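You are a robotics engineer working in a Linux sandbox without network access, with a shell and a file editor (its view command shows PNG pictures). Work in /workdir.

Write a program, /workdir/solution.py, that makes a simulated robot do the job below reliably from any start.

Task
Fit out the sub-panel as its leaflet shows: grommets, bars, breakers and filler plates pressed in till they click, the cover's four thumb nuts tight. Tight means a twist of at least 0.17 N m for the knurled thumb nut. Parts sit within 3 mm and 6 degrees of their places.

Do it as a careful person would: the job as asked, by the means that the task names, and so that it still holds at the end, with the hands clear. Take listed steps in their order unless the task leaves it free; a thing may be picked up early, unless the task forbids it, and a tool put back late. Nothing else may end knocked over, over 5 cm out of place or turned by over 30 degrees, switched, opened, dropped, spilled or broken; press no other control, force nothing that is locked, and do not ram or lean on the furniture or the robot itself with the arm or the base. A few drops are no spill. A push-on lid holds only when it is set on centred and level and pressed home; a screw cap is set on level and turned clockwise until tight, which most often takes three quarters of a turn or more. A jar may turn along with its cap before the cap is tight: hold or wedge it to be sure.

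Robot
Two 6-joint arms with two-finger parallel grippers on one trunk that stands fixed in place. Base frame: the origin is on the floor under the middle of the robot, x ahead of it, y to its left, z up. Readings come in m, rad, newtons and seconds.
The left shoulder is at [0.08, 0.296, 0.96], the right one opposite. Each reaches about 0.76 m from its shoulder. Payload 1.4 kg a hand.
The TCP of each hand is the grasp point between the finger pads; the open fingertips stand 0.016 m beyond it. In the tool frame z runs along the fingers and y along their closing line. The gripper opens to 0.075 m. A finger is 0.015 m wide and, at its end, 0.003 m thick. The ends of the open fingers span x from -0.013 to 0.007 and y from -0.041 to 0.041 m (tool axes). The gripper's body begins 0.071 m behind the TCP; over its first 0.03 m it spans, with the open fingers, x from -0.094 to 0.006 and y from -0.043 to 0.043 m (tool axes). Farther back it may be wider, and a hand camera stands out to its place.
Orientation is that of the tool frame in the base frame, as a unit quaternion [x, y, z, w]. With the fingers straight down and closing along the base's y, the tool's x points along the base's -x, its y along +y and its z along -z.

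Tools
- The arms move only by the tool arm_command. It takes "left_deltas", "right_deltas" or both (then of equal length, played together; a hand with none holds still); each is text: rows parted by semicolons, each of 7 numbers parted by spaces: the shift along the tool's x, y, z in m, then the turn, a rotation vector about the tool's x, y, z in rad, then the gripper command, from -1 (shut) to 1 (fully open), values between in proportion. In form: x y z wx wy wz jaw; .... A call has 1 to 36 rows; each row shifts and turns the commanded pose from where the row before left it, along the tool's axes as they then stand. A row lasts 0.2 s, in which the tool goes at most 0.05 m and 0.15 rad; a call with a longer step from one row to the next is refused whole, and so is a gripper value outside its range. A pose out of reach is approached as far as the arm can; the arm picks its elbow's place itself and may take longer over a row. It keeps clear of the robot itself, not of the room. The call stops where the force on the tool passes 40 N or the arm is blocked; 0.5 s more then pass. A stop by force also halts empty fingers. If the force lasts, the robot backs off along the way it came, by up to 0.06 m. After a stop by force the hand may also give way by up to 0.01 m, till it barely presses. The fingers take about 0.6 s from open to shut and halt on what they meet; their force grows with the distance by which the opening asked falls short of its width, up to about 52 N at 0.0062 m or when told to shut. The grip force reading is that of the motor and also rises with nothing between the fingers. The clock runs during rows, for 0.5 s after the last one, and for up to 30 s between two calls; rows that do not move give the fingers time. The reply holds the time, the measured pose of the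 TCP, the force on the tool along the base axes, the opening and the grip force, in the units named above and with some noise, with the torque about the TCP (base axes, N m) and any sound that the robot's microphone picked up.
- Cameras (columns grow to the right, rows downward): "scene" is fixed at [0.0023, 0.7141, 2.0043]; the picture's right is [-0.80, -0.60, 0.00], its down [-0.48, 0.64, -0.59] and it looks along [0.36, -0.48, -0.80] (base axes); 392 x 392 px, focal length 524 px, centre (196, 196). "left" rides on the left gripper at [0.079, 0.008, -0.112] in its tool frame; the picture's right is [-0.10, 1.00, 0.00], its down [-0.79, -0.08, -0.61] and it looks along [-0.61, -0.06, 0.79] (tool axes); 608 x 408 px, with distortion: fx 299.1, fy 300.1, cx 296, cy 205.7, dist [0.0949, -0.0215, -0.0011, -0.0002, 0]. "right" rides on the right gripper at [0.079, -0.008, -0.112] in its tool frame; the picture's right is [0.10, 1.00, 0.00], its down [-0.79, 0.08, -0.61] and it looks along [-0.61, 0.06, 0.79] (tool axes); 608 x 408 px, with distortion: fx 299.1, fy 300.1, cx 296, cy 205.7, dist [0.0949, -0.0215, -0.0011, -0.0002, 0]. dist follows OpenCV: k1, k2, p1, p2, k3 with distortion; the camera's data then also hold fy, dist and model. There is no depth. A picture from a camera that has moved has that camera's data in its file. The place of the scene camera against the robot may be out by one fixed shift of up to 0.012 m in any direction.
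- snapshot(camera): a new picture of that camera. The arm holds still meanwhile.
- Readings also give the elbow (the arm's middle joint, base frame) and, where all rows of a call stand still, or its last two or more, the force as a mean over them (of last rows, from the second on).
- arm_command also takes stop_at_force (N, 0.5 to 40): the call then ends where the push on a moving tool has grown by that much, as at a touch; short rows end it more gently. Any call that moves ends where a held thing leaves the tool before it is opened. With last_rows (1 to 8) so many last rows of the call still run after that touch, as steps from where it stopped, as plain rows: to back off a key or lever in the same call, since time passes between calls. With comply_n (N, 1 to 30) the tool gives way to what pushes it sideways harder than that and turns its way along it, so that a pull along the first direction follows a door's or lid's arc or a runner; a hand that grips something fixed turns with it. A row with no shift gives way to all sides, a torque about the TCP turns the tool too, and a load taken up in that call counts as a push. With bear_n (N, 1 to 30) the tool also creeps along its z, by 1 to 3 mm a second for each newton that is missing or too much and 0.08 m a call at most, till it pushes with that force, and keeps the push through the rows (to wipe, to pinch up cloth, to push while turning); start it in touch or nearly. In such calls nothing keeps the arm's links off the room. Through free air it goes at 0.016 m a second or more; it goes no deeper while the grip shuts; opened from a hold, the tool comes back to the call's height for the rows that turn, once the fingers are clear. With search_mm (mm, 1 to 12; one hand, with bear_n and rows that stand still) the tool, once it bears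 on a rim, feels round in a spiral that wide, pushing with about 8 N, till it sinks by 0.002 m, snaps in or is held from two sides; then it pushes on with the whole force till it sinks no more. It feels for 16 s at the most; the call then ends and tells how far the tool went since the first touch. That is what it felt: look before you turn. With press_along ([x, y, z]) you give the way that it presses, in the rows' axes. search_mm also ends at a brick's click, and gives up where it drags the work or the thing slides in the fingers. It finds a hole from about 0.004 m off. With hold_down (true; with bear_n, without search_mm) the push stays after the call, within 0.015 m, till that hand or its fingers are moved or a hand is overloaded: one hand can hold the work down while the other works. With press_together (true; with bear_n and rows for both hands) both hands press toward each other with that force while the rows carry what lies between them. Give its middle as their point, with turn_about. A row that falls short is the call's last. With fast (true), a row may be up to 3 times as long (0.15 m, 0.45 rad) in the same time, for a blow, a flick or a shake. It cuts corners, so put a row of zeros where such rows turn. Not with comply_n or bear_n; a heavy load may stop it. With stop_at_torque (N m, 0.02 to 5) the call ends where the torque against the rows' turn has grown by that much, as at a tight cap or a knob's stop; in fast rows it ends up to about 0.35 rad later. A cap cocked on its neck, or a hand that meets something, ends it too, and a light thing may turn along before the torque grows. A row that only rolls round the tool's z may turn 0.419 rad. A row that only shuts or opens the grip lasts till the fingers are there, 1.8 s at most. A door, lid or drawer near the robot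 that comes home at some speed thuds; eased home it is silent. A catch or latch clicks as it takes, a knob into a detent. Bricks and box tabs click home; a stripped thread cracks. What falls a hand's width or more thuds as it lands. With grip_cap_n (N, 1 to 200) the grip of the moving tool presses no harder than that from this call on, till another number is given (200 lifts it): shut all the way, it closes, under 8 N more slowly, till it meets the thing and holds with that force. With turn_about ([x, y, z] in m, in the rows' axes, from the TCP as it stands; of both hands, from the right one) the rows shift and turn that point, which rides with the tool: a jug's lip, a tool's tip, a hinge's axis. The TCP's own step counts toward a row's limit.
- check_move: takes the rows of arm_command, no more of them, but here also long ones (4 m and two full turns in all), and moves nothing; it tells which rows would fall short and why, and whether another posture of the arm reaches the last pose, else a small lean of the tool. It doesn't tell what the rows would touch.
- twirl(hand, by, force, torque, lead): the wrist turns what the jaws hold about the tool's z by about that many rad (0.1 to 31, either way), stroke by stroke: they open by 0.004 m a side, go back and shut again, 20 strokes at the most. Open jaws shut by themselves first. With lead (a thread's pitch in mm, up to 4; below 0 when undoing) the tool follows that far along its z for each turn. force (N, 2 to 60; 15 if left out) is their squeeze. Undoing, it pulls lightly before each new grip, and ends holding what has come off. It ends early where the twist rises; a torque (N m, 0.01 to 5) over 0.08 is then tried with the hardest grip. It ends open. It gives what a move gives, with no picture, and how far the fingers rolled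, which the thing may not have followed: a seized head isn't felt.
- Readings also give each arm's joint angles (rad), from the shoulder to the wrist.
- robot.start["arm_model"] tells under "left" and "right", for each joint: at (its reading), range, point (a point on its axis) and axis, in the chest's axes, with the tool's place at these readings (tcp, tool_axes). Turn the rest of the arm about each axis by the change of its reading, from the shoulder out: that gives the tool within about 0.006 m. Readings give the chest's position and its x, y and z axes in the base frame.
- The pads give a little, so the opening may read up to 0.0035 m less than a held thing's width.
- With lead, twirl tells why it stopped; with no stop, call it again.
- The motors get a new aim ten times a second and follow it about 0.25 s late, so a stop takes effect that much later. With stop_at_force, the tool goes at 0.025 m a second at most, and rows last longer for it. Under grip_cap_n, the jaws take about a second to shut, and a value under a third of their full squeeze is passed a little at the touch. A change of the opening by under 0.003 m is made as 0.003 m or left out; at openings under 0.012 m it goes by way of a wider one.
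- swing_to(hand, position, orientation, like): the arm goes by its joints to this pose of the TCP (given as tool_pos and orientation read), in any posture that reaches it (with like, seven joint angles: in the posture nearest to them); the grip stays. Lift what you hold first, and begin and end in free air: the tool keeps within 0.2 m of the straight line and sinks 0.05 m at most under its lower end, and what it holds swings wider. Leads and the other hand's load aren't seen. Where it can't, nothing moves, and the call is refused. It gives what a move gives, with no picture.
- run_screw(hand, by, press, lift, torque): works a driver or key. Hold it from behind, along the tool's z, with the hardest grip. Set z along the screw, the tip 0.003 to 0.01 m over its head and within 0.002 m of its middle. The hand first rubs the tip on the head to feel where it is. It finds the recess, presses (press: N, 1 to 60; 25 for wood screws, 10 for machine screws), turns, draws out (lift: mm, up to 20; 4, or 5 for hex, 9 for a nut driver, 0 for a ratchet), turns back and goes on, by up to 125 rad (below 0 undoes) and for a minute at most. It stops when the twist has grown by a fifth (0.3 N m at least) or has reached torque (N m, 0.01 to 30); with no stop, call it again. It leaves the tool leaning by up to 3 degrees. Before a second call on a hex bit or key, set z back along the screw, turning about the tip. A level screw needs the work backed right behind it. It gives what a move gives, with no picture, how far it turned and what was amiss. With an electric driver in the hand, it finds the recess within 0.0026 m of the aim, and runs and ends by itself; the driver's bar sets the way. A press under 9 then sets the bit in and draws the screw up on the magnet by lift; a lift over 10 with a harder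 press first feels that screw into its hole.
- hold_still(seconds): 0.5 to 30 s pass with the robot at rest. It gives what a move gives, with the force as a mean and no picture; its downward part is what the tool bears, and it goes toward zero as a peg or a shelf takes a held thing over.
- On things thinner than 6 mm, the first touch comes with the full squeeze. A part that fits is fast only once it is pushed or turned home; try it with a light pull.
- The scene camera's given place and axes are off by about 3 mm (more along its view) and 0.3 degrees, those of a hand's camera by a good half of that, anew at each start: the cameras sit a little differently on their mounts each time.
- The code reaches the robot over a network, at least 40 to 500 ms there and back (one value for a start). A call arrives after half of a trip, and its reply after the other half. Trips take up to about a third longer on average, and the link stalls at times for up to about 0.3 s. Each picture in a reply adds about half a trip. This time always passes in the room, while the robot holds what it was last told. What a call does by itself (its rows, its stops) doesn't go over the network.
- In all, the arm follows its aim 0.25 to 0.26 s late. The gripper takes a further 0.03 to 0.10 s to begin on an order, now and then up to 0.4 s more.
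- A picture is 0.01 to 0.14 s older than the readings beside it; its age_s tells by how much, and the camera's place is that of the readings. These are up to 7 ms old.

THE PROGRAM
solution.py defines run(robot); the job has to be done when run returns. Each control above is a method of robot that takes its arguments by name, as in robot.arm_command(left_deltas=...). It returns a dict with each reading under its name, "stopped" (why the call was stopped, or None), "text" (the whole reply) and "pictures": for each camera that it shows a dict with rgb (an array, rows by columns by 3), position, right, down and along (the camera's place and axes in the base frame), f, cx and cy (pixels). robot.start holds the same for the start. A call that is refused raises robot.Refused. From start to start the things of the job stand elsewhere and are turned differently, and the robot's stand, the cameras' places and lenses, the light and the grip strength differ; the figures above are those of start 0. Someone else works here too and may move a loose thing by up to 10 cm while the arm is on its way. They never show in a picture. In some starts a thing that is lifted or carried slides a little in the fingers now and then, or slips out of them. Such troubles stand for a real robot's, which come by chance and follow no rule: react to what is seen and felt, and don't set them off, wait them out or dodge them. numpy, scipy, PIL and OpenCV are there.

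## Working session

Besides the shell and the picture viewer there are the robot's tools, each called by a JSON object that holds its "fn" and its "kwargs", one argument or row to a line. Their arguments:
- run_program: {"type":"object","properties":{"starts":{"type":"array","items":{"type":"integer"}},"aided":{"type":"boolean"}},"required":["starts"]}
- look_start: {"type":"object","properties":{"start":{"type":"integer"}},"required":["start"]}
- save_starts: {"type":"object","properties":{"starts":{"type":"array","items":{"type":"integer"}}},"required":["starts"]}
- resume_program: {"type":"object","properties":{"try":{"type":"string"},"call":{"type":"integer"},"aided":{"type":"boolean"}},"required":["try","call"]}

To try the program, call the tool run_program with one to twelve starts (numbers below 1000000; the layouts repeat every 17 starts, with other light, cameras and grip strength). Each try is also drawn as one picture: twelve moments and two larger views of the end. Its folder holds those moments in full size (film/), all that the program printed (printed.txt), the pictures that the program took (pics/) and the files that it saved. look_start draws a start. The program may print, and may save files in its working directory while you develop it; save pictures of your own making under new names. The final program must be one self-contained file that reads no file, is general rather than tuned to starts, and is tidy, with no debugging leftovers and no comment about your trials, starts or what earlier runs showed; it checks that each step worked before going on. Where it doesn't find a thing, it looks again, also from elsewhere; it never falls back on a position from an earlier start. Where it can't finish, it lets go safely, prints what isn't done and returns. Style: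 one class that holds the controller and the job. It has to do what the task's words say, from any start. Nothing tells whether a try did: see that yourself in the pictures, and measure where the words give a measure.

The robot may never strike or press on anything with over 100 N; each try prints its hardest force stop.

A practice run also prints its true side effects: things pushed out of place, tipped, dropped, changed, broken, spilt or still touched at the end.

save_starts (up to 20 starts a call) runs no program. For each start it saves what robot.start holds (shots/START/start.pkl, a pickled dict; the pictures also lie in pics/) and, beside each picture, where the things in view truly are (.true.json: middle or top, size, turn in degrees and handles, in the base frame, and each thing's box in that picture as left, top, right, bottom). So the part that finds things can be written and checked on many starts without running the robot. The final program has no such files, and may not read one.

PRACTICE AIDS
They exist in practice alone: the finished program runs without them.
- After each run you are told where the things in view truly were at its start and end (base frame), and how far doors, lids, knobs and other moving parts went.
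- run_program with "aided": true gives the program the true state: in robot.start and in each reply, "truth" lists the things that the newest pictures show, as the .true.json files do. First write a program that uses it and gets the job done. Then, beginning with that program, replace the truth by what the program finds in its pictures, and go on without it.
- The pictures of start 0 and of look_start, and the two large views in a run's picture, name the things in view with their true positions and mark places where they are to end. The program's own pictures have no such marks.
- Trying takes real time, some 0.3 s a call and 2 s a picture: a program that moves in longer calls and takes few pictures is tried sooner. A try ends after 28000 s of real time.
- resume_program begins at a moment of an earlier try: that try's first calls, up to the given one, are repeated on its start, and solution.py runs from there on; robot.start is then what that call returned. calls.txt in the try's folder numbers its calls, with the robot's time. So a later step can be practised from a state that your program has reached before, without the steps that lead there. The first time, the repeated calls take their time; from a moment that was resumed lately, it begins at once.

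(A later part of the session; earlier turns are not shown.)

View /tmp/m.png

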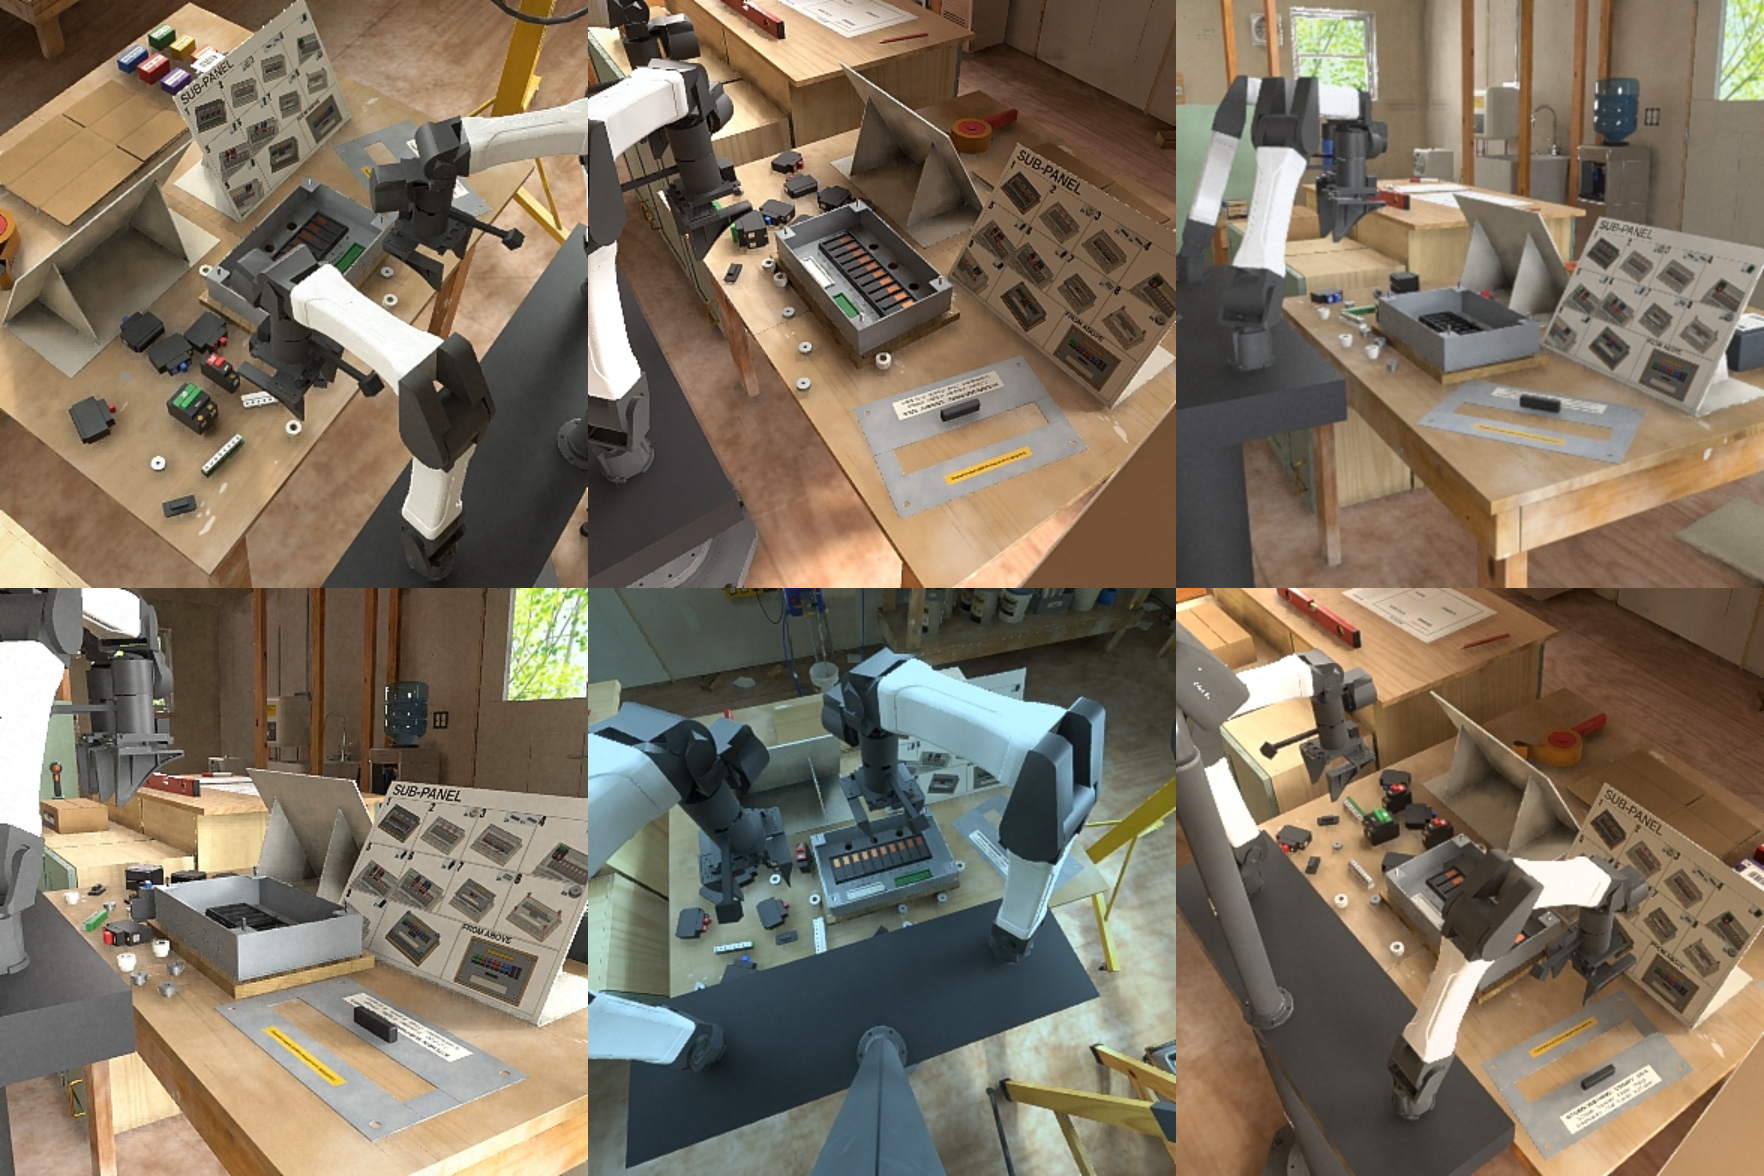

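```bash
cd /workdir; wc -l src/*.py tools/*.py
```

```text
   169 src/a_geom.py
   314 src/b_vision.py
    73 src/c_models.py
   182 src/d_parts.py
   143 src/e_job.py
   162 src/f_motion.py
   131 src/g_find.py
   110 src/h_plan.py
   191 src/i_act.py
    80 src/j_seat.py
    51 tools/arm.py
    33 tools/ba.py
    36 tools/ba2.py
    51 tools/base.py
    35 tools/base2.py
     5 tools/build.py
     6 tools/cal3.py
    20 tools/cal4.py
    50 tools/calfit.py
    12 tools/crop.py
    42 tools/dbg.py
    58 tools/dev.py
    41 tools/exp.py
    23 tools/hm.py
    29 tools/hm2.py
    14 tools/hm3.py
     9 tools/hm4.py
    42 tools/hm5.py
    21 tools/k1.py
    20 tools/k2.py
    17 tools/k3.py
    11 tools/k4.py
    31 tools/kin.py
    13 tools/mont.py
    22 tools/p1.py
    12 tools/p2.py
    22 tools/panel_new.py
    65 tools/pm.py
     6 tools/res.py
     5 tools/show.py
    28 tools/t1.py
    21 tools/t10.py
    16 tools/t11.py
     7 tools/t12.py
     7 tools/t2.py
    14 tools/t3.py
    25 tools/t4.py
    21 tools/t5.py
     7 tools/t6.py
     8 tools/t7.py
    16 tools/t8.py
    17 tools/t9.py
    44 tools/tune.py
   182 tools/vis.py
    25 tools/x1.py
    36 tools/x2.py
    17 tools/x3.py
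  2848 total
```

```bash
cd /workdir; cat src/c_models.py src/d_parts.py
```

```text
# ---------------------------------------------------------------- the things of the job

TABLE_Z = 0.74
PANEL_HEIGHT = 21.8
PITCH, SLOT_Y, SLOT_Z = 26.2, 17.9, 10.1
HOLES = [(-75, 81), (0, 81), (75, 81)]
SEAT_X, SEAT_Y = 65, -64.1
STUDS = [(-147.2, -87.3), (147.2, 87.3), (147.2, -87.3), (-147.2, 87.3)]
RIM = 61.6


def ridge(axis, at, width, span, **options):
    """A rib or rail of the slots, at a place along an axis."""
    pts = [(at + s * half, t, z) for s in (-1, 1) for t in span for half, z in ((width / 2, SLOT_Z), (width / 2, 14.5), (0.9, 15.9))]
    return solid('black', np.array(pts)[:, [axis, 1 - axis, Z]], step=6, **options)


def panel_shape():
    """x runs to the right, y to the back, z up from the panel's floor."""
    solids = [box('steel', 330, 210, (-3.2, 0), step=8), box('board', 360, 236, (-PANEL_HEIGHT, -3.2), step=8),
              box('black', 271.2, (-22.4, 58.4), (0, SLOT_Z), step=5)]
    for s, paint in ((-1, 'white'), (1, 'green')):
        solids += [box('steel', (s * 162.4, s * 165), 210, (0, RIM), step=6), box('steel', 330, (s * 102.4, s * 105), (0, RIM), step=6),
                   ridge(Y, SLOT_Y + s * 36.6, 6.2, (-133, 133)),
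                   box(paint, (s * SEAT_X - 50, s * SEAT_X + 50), (SEAT_Y - 12.9, SEAT_Y + 12.9), (0, 7.6), top=0.9, step=4)]
    for x, y in STUDS:
        solids += [box('steel', np.sign(x) * np.array([132, 165]), np.sign(y) * np.array([72, 105]), (RIM - 2.4, RIM), step=3),
                   rod('metal', (x, y), 5, (RIM, RIM + 18.2), sides=12)]
    solids += [rod('hole', at, 21.6, (0, 0.1), sides=24) for at in HOLES]
    solids += [ridge(X, k * PITCH, 5.4, (SLOT_Y - 36, SLOT_Y + 36), edges=abs(k) == 5) for k in range(-5, 6)]
    for x in np.arange(-4.5, 5) * PITCH:
        solids.append(box('copper', (x - 6.2, x + 6.2), (24.7, 47.2), (SLOT_Z, SLOT_Z + 0.1), step=3))
    return shape(solids)


def finger_solids(side):
    """One finger in the tool's frame, with its pad on y = 0; rows are x, z and its inner and outer y."""
    pieces = [[(-5.7, 15, 0, 2.2), (6.6, 15, 0, 2.2), (7.9, -14, 0, 6.6), (-27, -14, 0, 6.6)],
              [(7.9, -14, 0, 6.6), (-27, -14, 0, 6.6), (8, -55, 2.9, 23.5), (-50, -55, 0, 23.5), (-46, -35, 0, 14)],
              [(8.5, -55, 2, 24), (-98, -46, 0, 24), (-60, -42, 0, 21), (9, -68, 2, 24), (-98, -68, 0, 24)]]
    return [solid('hand', [(x, side * y, z) for x, z, *ys in rows for y in ys], step=2, edges=i < 2)
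            for i, rows in enumerate(pieces)]


PANEL = panel_shape()
FINGERS = {side: shape(finger_solids(side)) for side in (-1, 1)}
PALM = shape([box('hand', (-94, 9), 92, (-101, -57), edges=False), rod('hand', (-44, 0), 58, (-165, -101), edges=False)])
TABLE = shape([box('wood', 2000, 2000, (-20, 0), edges=False)])
TRUNK = shape([box('hand', (-200, 163), 816, (0, 893)), *(rod('hand', (60, y), 146, (0, 1020), sides=8) for y in (-300, 300))])
PANEL_DOTS = speckles(PANEL, 1600)
PANEL_DOTS = PANEL_DOTS[(PANEL_DOTS[:, 5] > 0.5) | (PANEL_DOTS[:, 4] < -0.5)]

# The hand as an obstacle and as points to keep clear; the farther from the fingertips, the more room a point needs.
WRIST = shape(PALM.solids + [box('hand', (-80, -8), 80, (-200, -150)), box('hand', (68, 104), 52, (-144, -106)),
                             box('hand', (-20, 80), 30, (-150, -118))])
PAD = np.array([0, 0, 0.010])
FINGER_POINTS = np.vstack([shell(FINGERS[1].solids[:1], 0.004), shell(FINGERS[1].solids[1:], 0.012)])
HAND_POINTS = np.vstack([FINGER_POINTS, FINGER_POINTS * (1, -1, 1), shell(WRIST.solids, 0.022)])
HAND_SPREAD = np.outer(np.repeat([0.5, -0.5, 0], [len(FINGER_POINTS)] * 2 + [len(HAND_POINTS) - 2 * len(FINGER_POINTS)]), (0, 1, 0))
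FINGER_TIPS, TIPS_SPREAD = (a[HAND_POINTS[:, Z] > -0.015] for a in (HAND_POINTS, HAND_SPREAD))
PAD_POINTS = np.array([(x, 0, z) for z in np.arange(15, -15, -1.5) for x in np.arange(6.6, -5.8 + (z - 15) * 0.73, -1.5)]) / 1000
HAND_DOUBT = 0.045 * np.maximum(norm(HAND_POINTS - PAD) - 0.015, 0)


def hand_shapes(width, T=np.eye(4), body=WRIST):
    gap = (width if width > 0.001 else -0.0015) / 2
    return [(FINGERS[side], T @ frame((0, side * gap, 0))) for side in (-1, 1)] + [(body, T)]


def hand_room(things, tools, widths):
    """The room between a list of (shape, pose) and the hand, at each of its poses and openings."""
    pts = put(tools, HAND_POINTS + np.multiply.outer(widths, HAND_SPREAD))
    return (gaps(things, pts, 0.028) - HAND_DOUBT).min(-1)


DIM = dict(  #dbg
 breaker=dict(w=24.5, l=74.0, fw=19.9, f1=33.6, fh=8.5, fc=2.0, bh=50.0, nw=24.5, nl=45.8, nh=65.0, tw=18.4, tl=10.4, ty=-2.5, th=75.0, tc=0.9, lw=24.0, l0=8.5, l1=21.3, sy=-30.7, sd=8.7, sh=1.3, cw=11.5, c0=29.6, c1=42.3, extra=26.3),  #dbg
 bar=dict(l=90.0, w=16.0, h=10.0, bl=85.6, bw=11.0, bh=21.7, hz=15.8, hd=4.8, hp=10.5, sd=6.0, top=22.0),  #dbg
 grommet=dict(d=27.0, h=21.0, f=9.0, s=20.7, s0=17.8, c=1.6, hole=13.2),  #dbg
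 nut=dict(d=24.0, h=15.0, f=5.0, s=14.2, hole=5.8),  #dbg
 filler=dict(w=25.0, l=54.0, p0=7.5, p1=9.0, fw=24.4, fl=47.8, fc=1.7, hw=11.2, hl=28.8, hc=0.8, h=19.0),  #dbg
 cover=dict(w=330.0, d=210.0, t=1.5, wx=132.1, w0=-7.1, w1=42.5, yl=149.5, y0=66.8, y1=82.0, ll=201.2, l0=-90.3, l1=-53.9, hl=68.3, h0=-36.7, h1=-22.5, hc=1.8, h=22.0, hx=147.2, hy=87.1, hd=8.2))  #dbg


def breaker_shape(paint, poles, g=None):
    g = NS(**(g or DIM['breaker']))
    more = g.extra * (poles - 1)
    toggle = [(x * (g.tw + more - 2 * a) / 2, g.ty + y * (g.tl - 2 * b) / 2, z) for x, y in grid((-1, 1), (-1, 1))
              for a, b, z in ((0, g.tc, g.nh), (g.tc, 0, g.nh), (0, g.tc, g.th - g.tc), (g.tc, 0, g.th - g.tc), (g.tc, g.tc, g.th))]
    solids = [box('black', g.w + more, g.l, (g.fh, g.bh)),
              box('black', g.nw + more, g.nl, (g.bh, g.nh)), solid(paint, toggle, step=2),
              box(paint, g.lw + more, (g.l0, g.l1), (g.nh, g.nh + 0.1), step=2)]
    for x in (np.arange(poles) - (poles - 1) / 2) * g.extra:
        solids += [solid('black', [(x + a * (g.fw / 2 - c), b * (g.f1 - c), z) for a, b in grid((-1, 1), (-1, 1)) for c, z in ((g.fc, 0), (0, g.fc), (0, g.fh))]),
                   rod('brass', (x, g.sy), g.sd, (g.bh, g.bh + g.sh), sides=12),
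                   box('metal', (x - g.cw / 2, x + g.cw / 2), (-g.l / 2 - 0.2, -g.l / 2), (g.c0, g.c1))]
    return shape(solids)


def bar_shape(paint, g=None):
    g = NS(**(g or DIM['bar']))
    solids = [box(paint, g.l, g.w, (0, g.h), step=2), box('metal', g.bl, g.bw, (g.h, g.bh), step=2)]
    for x in (np.arange(8) - 3.5) * g.hp:
        solids += [rod('black', (x, g.hz), g.hd, (-g.bw / 2 - 0.1, g.bw / 2 + 0.1), Y, 8),
                   rod('metal', (x, 0), g.sd, (g.bh, g.top), sides=8, edges=False)]
    return shape(solids)


def grommet_shape(g=None):
    g = NS(**(g or DIM['grommet']))
    return shape([rod('white', (0, 0), (g.s0, g.s), (0, g.c), sides=24), rod('white', (0, 0), g.s, (g.c, g.f), sides=24), rod('white', (0, 0), g.d, (g.f, g.h), sides=32),
                  rod('black', (0, 0), g.hole, (g.h, g.h + 0.1))])


def nut_shape(g=None):
    g = NS(**(g or DIM['nut']))
    return shape([rod('metal', (0, 0), g.s, (0, g.f)), rod('metal', (0, 0), g.d, (g.f, g.h), sides=32),
                  rod('black', (0, 0), g.hole, (g.h, g.h + 0.1))])


def filler_shape(g=None):
    g = NS(**(g or DIM['filler']))
    return shape([box('black', g.fw, g.fl, (0, g.p0), g.fc, step=2), box('black', g.w, g.l, (g.p0, g.p1), step=2),
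                  box('black', g.hw, g.hl, (g.p1, g.h), top=g.hc, step=2)])


def cover_shape(g=None):
    g = NS(**(g or DIM['cover']))
    top = (g.t, g.t + 0.1)
    solids = [box('steel', g.w, (-g.d / 2, g.w0), (0, g.t), step=5), box('steel', g.w, (g.w1, g.d / 2), (0, g.t), step=5),
              box('steel', (-g.w / 2, -g.wx), (g.w0, g.w1), (0, g.t), step=5),
              box('steel', (g.wx, g.w / 2), (g.w0, g.w1), (0, g.t), step=5),
              box('black', g.hl, (g.h0, g.h1), (g.t, g.h), top=g.hc), box('yellow', g.yl, (g.y0, g.y1), top, step=4),
              box('white', g.ll, (g.l0, g.l1), top, step=4)]
    return shape(solids + [rod('wood', at, g.hd, top, sides=12) for at in grid((-g.hx, g.hx), (-g.hy, g.hy))])


def lit(dots, pose):
    """The dots that can show when a part rests thus; the shaded sides of light things tell little."""
    up = dots[:, 3:6] @ pose[Z, :3]
    weight = np.where((up > 0.5) | ~np.isin(dots[:, 6], [PAINT['white'], PAINT['metal']]), 1, 0.3)
    return np.c_[dots[:, :7], dots[:, 7] * weight][up > -0.5]


def kind(name, model, count, turns, ways, weight=0):
    """turns: how many yaws look alike (0: all); ways: the turns that bring it from upright to each way it can rest."""
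    corners = np.vstack([s.pts for s in model.solids])
    middle = (model.low + model.high) / 2
    radius = norm((corners - middle)[:, :2]).max()
    dots, few = speckles(model, 60 + 5000 * radius), speckles(model, 1600 * radius)
    poses = [frame(turn=turn) @ frame(-middle) for turn in ways]
    rests = [NS(pose=lifted(T, -put(T, corners)[:, Z].min()), dots=lit(dots, T), few=lit(few, T),
                key=lit(dots[np.isin(dots[:, 6], COLOURS)][::4], T)) for T in poses]
    return NS(name=name, model=model, count=count, turns=turns, rests=rests, middle=middle, radius=radius, few=few, weight=weight,
              skin=shell(model.solids, radius / 7), step=max(0.007, radius / 10))


UPRIGHT, QUARTER = (0, 0, 0), np.pi / 2
ON_SIDES = [UPRIGHT, (0, QUARTER, 0), (0, -QUARTER, 0)]
KINDS = {k.name: k for k in (
    kind('cover', cover_shape(), 1, 1, [UPRIGHT]),
    kind('30 A breaker', breaker_shape('green', 2), 1, 1, ON_SIDES),
    kind('20 A breaker', breaker_shape('red', 1), 3, 1, ON_SIDES),
    kind('15 A breaker', breaker_shape('blue', 1), 3, 1, ON_SIDES),
    kind('neutral bar', bar_shape('white'), 1, 2, [UPRIGHT, (QUARTER, 0, 0), (-QUARTER, 0, 0)]),
    kind('ground bar', bar_shape('green'), 1, 2, [UPRIGHT, (QUARTER, 0, 0), (-QUARTER, 0, 0)]),
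    kind('filler plate', filler_shape(), 2, 2, [UPRIGHT]),
    kind('grommet', grommet_shape(), 3, 0, [UPRIGHT]),
    kind('thumb nut', nut_shape(), 4, 0, [UPRIGHT]))}
FAMILIES = [[kind for name, kind in KINDS.items() if name.endswith(ends)]
            for ends in ('cover', 'breaker', ('bar', 'plate'), ('grommet', 'nut'))]


def sites_of(name):
    """Boxes whose faces the pads can take, each with its closing axis. A part is seated only by the first."""
    g = NS(**DIM[{'plate': 'filler'}.get(name.split()[-1], name.split()[-1])])
    if name.endswith('breaker'):
        more = g.extra * name.startswith('30')
        toggle = g.tw + more, (g.ty - g.tl / 2, g.ty + g.tl / 2), (g.nh, g.th)
        return [(X, *toggle), (Y, *toggle), (Y, g.nw + more, g.nl, (g.bh, g.nh)), (X, g.w + more, g.l, (g.fh, g.bh)),
                (Z, g.fw + more, (23, 33), (0, g.bh)), (Z, g.fw + more, (-33, -23), (0, g.bh)),
                (Z, g.fw + more, (6, 22), (0, g.nh)), (Z, g.fw + more, (-22, -9), (0, g.nh))]
    if name.endswith('bar'):
        return [(Y, span, g.bw, (g.h, g.bh)) for span in (14, (20, 40))] + [(Z, span, g.bw, (0, g.top)) for span in (16, (22, 42))]
    if name == 'cover':
        return [(Y, span, (g.h0, g.h1), (g.t, g.h)) for span in (18, (14, 33), (-33, -14))]
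    if name == 'filler plate':
        return [(X, g.hw, 14, (g.p1, g.h))]
    return [(Y, 4, g.d, (max(g.f, g.h - 12), g.h))]


@lru_cache
def grips_of(name):
    """For each site and each way to come at it, the tool's pose on the part that gives the pads the best hold."""
    kind, rows = KINDS[name], []
    part = [(kind.model, np.eye(4))]
    for i, (axis, *spans) in enumerate(sites_of(name)):
        site = box('hand', *spans, edges=False)
        middle, half = (site.low + site.high) / 2, (site.high - site.low) / 2
        width, plane = 2 * half[axis], np.arange(3) != axis
        shifts = grid(*[np.linspace(-1, 1, 9) * (half[k] + 0.003) if k != axis else [0] for k in range(3)])
        closing = {X: about(Z, QUARTER), Y: np.eye(4), Z: about(X, QUARTER)}[axis]
        for angle, flip in grid(np.radians(np.arange(0, 360, 12 if i else 6)), (0, np.pi) if kind.turns == 1 or i else (0,)):
            tools = frame(middle + shifts) @ closing @ about(Y, angle) @ about(Z, flip) @ frame(-PAD)
            pads, way = put(tools, PAD_POINTS) - middle, tools[0, :3, Z]
            touch = (np.abs(pads) < half + 3e-4)[..., plane].all(-1)
            hold = np.sqrt(np.minimum(touch.sum(1) / (60 if kind.turns else 10), 1)) - 12 * norm(shifts)
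            low, high = (kind.model.low, kind.model.high) if i else (site.low, site.high)
            beyond = (pads + middle > high - 0.0015) & (way > 0.4) | (pads + middle < low + 0.0015) & (way < -0.4)
            hold[beyond[..., plane if i else [Z]].any((1, 2))] = 0
            able = np.flatnonzero(hold > 0.3)
            able = able[gaps(part, put(tools[able], FINGER_TIPS + (width + 0.004) * TIPS_SPREAD)).min(-1) > 0.0013]
            if len(able):
                k = able[hold[able].argmax()]
                if gaps(part, put(tools[k], HAND_POINTS + (width + 0.01) * HAND_SPREAD)).min() > 0.0013:
                    rows.append((tools[k], width, min(1, hold[k] + 0.15), i == 0 and way[Z] < -0.45))
    return NS(**dict(zip(('tool', 'width', 'worth', 'seats'), map(np.array, zip(*rows)))))


def subset(grips, which):
    return NS(**{key: np.asarray(value)[which] for key, value in vars(grips).items()})


def spins(kind):
    """The turns that leave a part looking the same."""
    return about(Z, np.linspace(0, 2 * np.pi, kind.turns or 36, endpoint=False))


def task(name, place, *at):
    return NS(kind=KINDS[name], place=place, seat=frame(np.array(at) / 1000))


def slot(number):
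    return (number - 5.5) * PITCH, SLOT_Y


LEAFLET = [*(task('grommet', f'hole {i + 1}', *at, -8.7) for i, at in enumerate(HOLES)),
           task('neutral bar', 'the white seat', -SEAT_X, SEAT_Y, 2.5), task('ground bar', 'the green seat', SEAT_X, SEAT_Y, 2.5),
           task('30 A breaker', 'slots 1 and 2', *slot(1.5), SLOT_Z),
           *(task('20 A breaker', f'slot {n}', *slot(n), SLOT_Z) for n in (3, 5, 6)),
           *(task('15 A breaker', f'slot {n}', *slot(n), SLOT_Z) for n in (4, 7, 8)),
           task('cover', 'the studs', 0, 0, RIM),
           *(task('thumb nut', f'stud {i + 1}', *at, RIM + 1.5) for i, at in enumerate(STUDS)),
           *(task('filler plate', f'slot {n}', *slot(n), RIM - 4.5) for n in (9, 10))]


def overlap(a, b):
    """Whether two parts would take up the same room."""
    for one, other in ((a, b), (b, a)) if norm(a.pose[:3, 3] - b.pose[:3, 3]) < 2 * (a.kind.radius + b.kind.radius) else ():
        pts, model = put(inv(other.pose) @ one.pose, one.kind.few[:, :3]), other.kind.model
        if ((pts > model.low + (0.003, 0.003, -0.001)) & (pts < model.high - (0.003, 0.003, -0.001))).all(1).mean() > 0.15:
            return True
    return False
```

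```bash
cd /workdir; cat src/e_job.py src/f_motion.py
```

```text
# ---------------------------------------------------------------- the controller and the job

# An arm's reading errors: its base (shift, turn), its joints' zeros, its camera's mount (shift, turn).
ERROR_MEAN = np.r_[0, 0, 0, 0, -0.016, 0, 0, 0.01, 0.015, -0.017, np.zeros(8)]
ERROR_SPREAD = np.r_[[0.002] * 3, 0.006, 0.008, 0.003, 0.015, 0.012, 0.015, 0.05, 0.04, 0.04, [0.002] * 3, [0.004] * 3]
BACKLASH = 0.0022
SPRINGS = np.array([80, 80, 80, 10, 10, 10])
STICTION = np.array([3.3, 13.5, 4.5, 5, 5.5, 4]) / 1000
FLEX = 0.075
LONGEST_LEAD = 0.1
FULL_OPENING = 0.075
SURVEY = [(0, 0.16, 1.0, 0), (0, 0.3, 1.02, 10), (5, 0.36, 1.04, 25), (-20, 0.34, 1.04, 25), (-22, 0.2, 1.0, 3)]
NUDGES = 0.0013 * np.array([(0, 0), (1, 0), (-1, 0), (0, 1), (0, -1), (2, 1), (-2, -1), (-2, 1), (2, -1)])
MEETINGS = frame((0.4, 0, 0.97), Rotation.random(900, random_state=0).as_rotvec())


class Setback(Exception):
    """A step did not go as planned."""


class Job:
    def __init__(self, robot):
        self.robot, self.reading = robot, robot.start
        self.hands = [self.new_hand(name, side) for name, side in (('left', 1), ('right', -1))]
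        self.panel, self.sightings, self.parts, self.bounds, self.area = None, [], [], [], None
        self.clicked = False

    # ------------------------------------------------------------ readings and calibration

    def new_hand(self, name, side):
        arm = arm_geometry(self.reading['arm_model'][name], np.array([0, 0, 0.96]))
        hand = NS(name=name, side=side, arm=arm, errors=ERROR_MEAN.copy(), play=0.0, q=None, jaw=1.0, held=None,
                  grip=None, load=0, astray=False, bias=np.zeros(6), strain=np.zeros(6), mount_fits=[])
        self.read(hand)
        hand.aim = hand.q.copy()
        hand.mount = inv(forward(arm, hand.q)) @ develop(self.reading['pictures'][name]).read
        return hand

    def read(self, hand):
        """The joints' readings are coarse: sharpen them with the reading of the tool's pose."""
        r, arm = {key[len(hand.name) + 1:]: v for key, v in self.reading.items() if key.startswith(hand.name)}, hand.arm
        q = (np.array(r['joint angles'])[JOINTS] - arm.zero) * arm.sign
        back = inv(forward(arm, q))
        weight = 1 / np.repeat([1.2e-4, 1e-3], 3)
        J = twist(back @ forward(arm, q + 1e-4 * np.eye(6))).T * 1e4 * weight[:, None]
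        miss = twist(back @ frame(r['tool_pos'], Rotation.from_quat(r['orientation']).as_rotvec())) * weight
        q += np.linalg.solve(J.T @ J + np.eye(6) / 4e-4 ** 2, J.T @ miss)
        if hand.q is not None:
            hand.play = np.clip(hand.play + hand.q[0] - q[0], -BACKLASH, BACKLASH)
        hand.q, hand.width, hand.force, hand.moment = q, r['width'], np.array(r['force']), np.array(r['moment'])

    @staticmethod
    def base_of(hand, errors):
        return hand.arm.shifts[0] @ untwist(errors[:6]) @ inv(hand.arm.shifts[0])

    def tool(self, hand, q=None, play=None, errors=None):
        """Where the tool truly is at these readings."""
        q, errors = hand.q - hand.strain if q is None else q, hand.errors if errors is None else errors
        play = np.multiply.outer(hand.play if play is None else play, np.eye(6)[0])
        return self.base_of(hand, errors) @ forward(hand.arm, q + errors[6:12] + sag(hand.arm, q) + play)

    def joints(self, hand, T):
        """The readings at which the tool truly is at T."""
        q = inverse(hand.arm, inv(self.base_of(hand, hand.errors)) @ T)
        return q - hand.errors[6:12] - sag(hand.arm, q)

    def camera_mount(self, hand, errors=None):
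        return hand.mount @ untwist((hand.errors if errors is None else errors)[12:])

    def view_of(self, hand, picture):
        view = develop(picture)
        view.hand, view.play, view.width = hand, hand.play, hand.width
        view.q = inverse(hand.arm, view.read @ inv(hand.mount)) - hand.strain
        back = inv(self.camera_mount(hand))
        hit = cast(hand_shapes(hand.width, back, PALM), rays_at(view, coarse_pixels(view)))
        blocked = (hit.thing >= 0).reshape(-1, len(range(0, view.size[0], COARSE))).astype(np.uint8)
        view.whole = view.valid
        view.valid = view.whole & (cv2.dilate(cv2.resize(blocked, view.size), np.ones((9, 9))) == 0)
        return self.locate(view)

    def locate(self, view):
        view.pose = self.tool(view.hand, view.q, view.play) @ self.camera_mount(view.hand)
        return view

    def sight_panel(self, view, found):
        """Keep a fit of the panel for the calibration; a little is allowed for what the arm's model lacks."""
        loose = np.linalg.inv(found.info + stiffness(1, 1)) + np.linalg.inv(stiffness(4e-4, 0.0015))
        self.sightings.append(NS(hand=view.hand, q=view.q, play=view.play, back=inv(found.T),
                                 root=np.linalg.cholesky(np.linalg.inv(loose)).T))

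    def calibrate(self):
        """Fit the panel's place and both arms' reading errors to all sightings of the panel."""
        stacks = [[np.array([getattr(s, key) for s in self.sightings if s.hand is hand])
                   for key in ('q', 'play', 'back', 'root')] for hand in self.hands]

        def place(x):
            return frame((x[0], x[1], TABLE_Z + PANEL_HEIGHT / 1000), (0, 0, x[2]))

        def misses(x):
            errors = x[3:].reshape(2, -1)
            out = [((errors - ERROR_MEAN) / ERROR_SPREAD).ravel()]
            for hand, e, (q, play, back, root) in zip(self.hands, errors, stacks):
                out += [m.root @ twist(m.back @ inv(self.camera_mount(hand, e))) for m in hand.mount_fits]
                if len(q):
                    seen = inv(self.tool(hand, q, play, e) @ self.camera_mount(hand, e)) @ place(x)
                    out.append(np.einsum('nij,nj->ni', root, twist(back @ seen)).ravel())
            return np.concatenate(out)

        start = np.r_[twist(self.panel)[[0, 1, 5]], self.hands[0].errors, self.hands[1].errors]
        x = settle_fit(misses, start, len(start) - 3)
        self.panel = place(x)
        self.hands[0].errors, self.hands[1].errors = x[3:].reshape(2, -1)
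        self.misses = misses(x)  #dbg

    def fit_mount(self, view):
        """The open fingers in a picture tell how the camera sits on the hand."""
        hand = view.hand
        pair = shape([solid('hand', put(T, s.pts) * 1000, step=2)
                      for model, T in hand_shapes(view.width)[:2] for s in model.solids[:2]])
        lower = NS(**{**vars(view), 'valid': view.whole & (np.arange(view.size[1]) < view.centre[1] + 90)[:, None]})
        found = fit(lower, pair, inv(hand.mount), prior=stiffness(0.02, 0.004), reaches=(5, 3, 2))
        if found and found.score > 0.4:
            loose = np.linalg.inv(found.info + stiffness(0.02, 0.004)) + np.linalg.inv(stiffness(4e-4, 0.002))
            hand.mount_fits.append(NS(back=inv(found.T), root=np.linalg.cholesky(np.linalg.inv(loose)).T))

    # ------------------------------------------------------------ finding the panel

    def spot_panel(self, view):
        """Search one view for the panel, by its colours and then by its edges."""
        view.suits = rate_paints(view)
        explain(view, [(TABLE, frame((0, 0, TABLE_Z)))])
        trials = grid(np.arange(0.25, 0.76, 0.025), np.arange(-0.4, 0.41, 0.025), np.radians(np.arange(-150, -29, 12)))
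        poses = flat_poses(trials, TABLE_Z + PANEL_HEIGHT / 1000)
        gain, area = gains(view, PANEL_DOTS, poses)
        if area[gain.argmax()] < 15000:
            return None
        T = inv(view.pose) @ poses[gain.argmax()]
        for span, count, blur in (((0.045, 0.045, 0.21), (17, 17, 11), 2.5), ((0.008, 0.008, 0.04), (7, 7, 7), 1.5)):
            poses = T @ flat_poses(grid(*[np.linspace(-1, 1, n) for n in count]) * span, 0)
            T = poses[edge_gains(view, outline(view, PANEL, T), poses, blur).argmax()]
        view.coarse, view.best = T, (gain.max(), area[gain.argmax()])  #dbg
        found = fit(view, PANEL, T, reaches=(10, 8, 6, 4, 3, 2, 1.5))
        return found if found and found.score > 0.45 and found.count > 400 else None

    # ------------------------------------------------------------ moving

    def command(self, hand, rows, **options):
        text = ';'.join(' '.join(f'{v:.6f}' for v in (*row, hand.jaw)) for row in rows)
        self.reading = self.robot.arm_command(**{hand.name + '_deltas': text}, **options)
        self.clicked |= 'snap' in self.reading.get('heard', '')
        for each in self.hands:
            self.read(each)
        odd = {k: v for k, v in self.reading.items() if not k.startswith(('left_', 'right_', 'chest', 'stop', 'left joints', 'right joints')) and k not in ('time', 'text', 'pictures', 'truth')}  #dbg
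        if odd: log('   reply:', odd)  #dbg
        short = [text for key, text in self.reading.items() if 'out of reach' in key]
        if self.reading['stopped'] or short:
            hand.aim, hand.astray, hand.strain = hand.q.copy(), True, np.zeros(6)
            raise Setback(self.reading['stopped'] or short[0])

    def send(self, hand, aims, **options):
        """Command a list of postures, one a row."""
        aims = np.clip(aims, *(hand.arm.limits + (0.02, -0.02)).T)
        for i in range(0, len(aims), 36):
            poses = forward(hand.arm, np.vstack([hand.aim, aims[i:i + 36]]))
            self.command(hand, twist(inv(poses[:-1]) @ poses[1:]), **options)
            hand.aim = aims[i:i + 36][-1]

    def glide(self, hand, postures, step=0.04, **options):
        """Aim through these postures, easing in and out."""
        knots = np.vstack([hand.aim, postures])
        fine = np.vstack([np.linspace(a, b, 12, endpoint=False) for a, b in zip(knots, knots[1:])] + [knots[-1]])
        poses = forward(hand.arm, fine)
        moves = twist(inv(poses[:-1]) @ poses[1:])
        rows = np.r_[0, np.cumsum(np.maximum(norm(moves[:, :3]) / step, norm(moves[:, 3:]) / min(0.13, 5 * step)) + 1e-9)]
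        count = int(np.ceil(rows[-1])) + (2 if rows[-1] > 1 else 0)
        pace = np.minimum(np.minimum(np.arange(count), np.arange(count)[::-1]) + 0.7, 2.2)
        times = np.cumsum(pace) / pace.sum() * rows[-1]
        self.send(hand, np.array([np.interp(times, rows, column) for column in fine.T]).T, **options)

    def set_jaw(self, hand, width, **options):
        hand.jaw = float(np.clip(2 * width / FULL_OPENING - 1, -1, 1))
        self.send(hand, [hand.aim], **options)

    def snapshot(self, hand):
        return self.view_of(hand, self.robot.snapshot(camera=hand.name)['pictures'][hand.name])

    def rates(self, hand, q, point=(0, 0, 0)):
        """Shift of a point of the tool, and its turn, per turn of each joint (base axes)."""
        F = link_frames(hand.arm, q)
        axes = np.array([F[j][:3, AXES[j]] for j in range(6)])
        return np.c_[np.cross(axes, put(F[6], point) - np.array([T[:3, 3] for T in F[:6]])), axes].T

    def friction(self, hand, q):
        """How far each joint's aim has to lead before it moves."""
        return STICTION * (1, 2 * norm(forward(hand.arm, q)[:2, 3] - hand.arm.links[0, :2]), 1, 1, 1, 1)

    def burden(self, hand, q):
        """How far each joint's aim has to lead to bear the weight in the hand."""
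        if not hand.load:
            return np.zeros(6)
        return hand.load * self.rates(hand, q, inv(hand.grip.tool)[:3, 3])[Z] / SPRINGS

    def move(self, hand, postures, step=0.04, free=True):
        """Bring the readings along these postures, allowing for the joints' friction and for their sag under load."""
        knots = np.vstack([hand.q - hand.strain, postures])
        way, friction = np.tanh(np.diff(knots, axis=0) / 0.0015), self.friction(hand, knots[-1])
        burdens = np.array([self.burden(hand, q) for q in knots])
        self.glide(hand, knots + hand.bias + (1 + FLEX) * burdens + friction * np.vstack([way[:1], way]), step)
        lag, hand.strain = hand.aim - hand.q - burdens[-1], FLEX * burdens[-1]
        if free:
            hand.bias += 0.5 * (lag - friction * way[-1] - hand.bias) * (np.abs(knots[-1] - knots[-2]) > 0.0015)
            hand.bias = hand.bias.clip(lag - friction - 0.004, lag + friction + 0.004).clip(-0.025, 0.025)

    def slide(self, hand, T, step=0.012, free=True):
        """Take the tool to T in a straight line."""
        here = self.tool(hand)
        way = twist(inv(here) @ T)
        shares = np.linspace(0, 1, 2 + int(norm(way[:3]) / 0.02 + norm(way[3:]) / 0.1))[1:, None]
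        self.move(hand, self.joints(hand, here @ untwist(shares * way)), step, free)

    def miss(self, hand, T, point=PAD):
        return put(self.tool(hand), point) - put(T, point)

    def correct(self, hand, T, point, spare=0.002, free=True):
        """One step toward T that leaves small errors of height and turn alone, since chasing them only adds jitter."""
        here, miss = self.tool(hand), self.miss(hand, T, point)
        turn, pivot = twist(T @ inv(here))[3:], put(here, point)
        shift = miss.clip(-spare, spare) * UP - miss
        self.slide(hand, frame(pivot + shift, turn - turn.clip(-0.008, 0.008)) @ frame(-pivot) @ here, 0.006, free)

    def settle(self, hand, T, within=0.001, point=PAD, tries=8, spare=0.002):
        """Correct till a point of the tool is where it should be."""
        trace = []  #dbg
        for _ in range(tries):
            miss = self.miss(hand, T, point)
            trace.append(f'{norm(miss[:2]) * 1000:.1f}/{miss[Z] * 1000:.0f}')  #dbg
            if norm(miss[:2]) < within and abs(miss[Z]) < spare:
                break
            self.correct(hand, T, point, spare / 2)
        log('   settle', *trace, (self.miss(hand, T, point) * 1000).round(1))  #dbg

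    def press(self, hand, T, force, point):
        """Push down with a force at a point of the tool, which is kept over its place at T; gives the force made."""
        q = self.joints(hand, lifted(T, self.miss(hand, T, point)[Z]))
        push = -force * self.rates(hand, q, point)[Z] / SPRINGS
        share = min(1, LONGEST_LEAD / (norm(forward(hand.arm, q + push)[:3, 3] - forward(hand.arm, q)[:3, 3]) + 1e-6))
        self.glide(hand, [q + hand.bias + (1 + FLEX) * share * push + self.friction(hand, q) * np.tanh(push / 0.004)], 0.012)
        hand.strain = FLEX * share * push
        return share * force

    def bear(self, hand, force):
        """Go on from the hardest press that a command can make to a harder one."""
        aim = forward(hand.arm, hand.aim)
        way = (aim[:3, 3] - forward(hand.arm, hand.q)[:3, 3]) @ aim[:3, :3]
        hand.astray = True
        self.command(hand, np.zeros((10, 6)), bear_n=force, press_along=(way / norm(way)).tolist())

    def regain(self, hand, rise=0.01):
        """After a halt the commanded pose is not known exactly: command one outright, a little higher."""
        T = lifted(forward(hand.arm, hand.q - hand.strain), rise)
        self.reading = self.robot.swing_to(hand=hand.name, position=T[:3, 3].tolist(), like=self.reading[hand.name + '_joint angles'],
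                                           orientation=Rotation.from_matrix(T[:3, :3]).as_quat().tolist())
        self.read(hand)
        hand.aim, hand.astray, hand.strain = inverse(hand.arm, T), False, np.zeros(6)
        log('   regain', ((hand.aim - hand.q) * 1000).round(), self.reading['stopped'])  #dbg

    @staticmethod
    def wrist_room(hand, postures):
        return gaps([(TRUNK, np.eye(4))], link_frames(hand.arm, postures)[3][..., :3, 3], 0.1) - 0.035

    def room_along(self, hand, postures):
        """The room that the hand and what it holds have at each posture."""
        tools, other = self.tool(hand, postures), self.other(hand)
        things = self.obstacles(hand.held) + hand_shapes(other.width, self.tool(other))
        room = hand_room(things, tools, np.full(len(tools), max(hand.width, (hand.jaw + 1) / 2 * FULL_OPENING)))
        if hand.held:
            room = np.minimum(room, gaps(things, put(tools @ inv(hand.grip.tool), hand.held.kind.skin)).min(-1))
        return np.minimum(room, self.wrist_room(hand, postures))

    def travel(self, hand, goal):
        """Go to a posture by the simplest way that is clear."""
        rise, home = np.array([0, -0.12, 0, 0.12, 0, 0]), self.home(hand)
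        ends = np.minimum(self.room_along(hand, np.array([hand.q, goal])), 0.016)
        ways = [[hand.q + a * rise, *via, goal + b * rise, goal] for via in ([], [home], [np.r_[goal[0], home[1:]]])
                for a, b in ((0, 0), (1, 1), (2, 1), (1, 2), (2, 2), (3, 3), (4, 4))]
        best = NS(room=-1)
        for way in ways:
            knots = np.vstack([hand.q, way])
            path = np.vstack([np.linspace(a, b, 1 + int(np.abs(b - a).max() / 0.03), endpoint=False) for a, b in zip(knots, knots[1:])])
            far = np.min([np.abs(path - q).max(1) / 0.1 + end / 0.016 for q, end in zip((hand.q, goal), ends)], 0).clip(0, 1)
            room = (self.room_along(hand, path) - 0.013 * far).min()
            if room > best.room:
                best = NS(room=room, way=knots[1:][norm(np.diff(knots, axis=0)) > 0])
            if room > 0:
                break
        log(f'   travel {hand.name} way {ways.index(way) if False else len(best.way)} room {best.room * 1000:.0f} ends', (ends * 1000).round())  #dbg
        if len(best.way):
            self.move(hand, best.way)

    def home(self, hand):
        return self.joints(hand, aimed((0.22, 0.3 * hand.side, 1.0), 0, 0))

    def rest(self, hand):
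        if np.abs(hand.q - self.home(hand)).max() > 0.1:
            self.travel(hand, self.home(hand))
```

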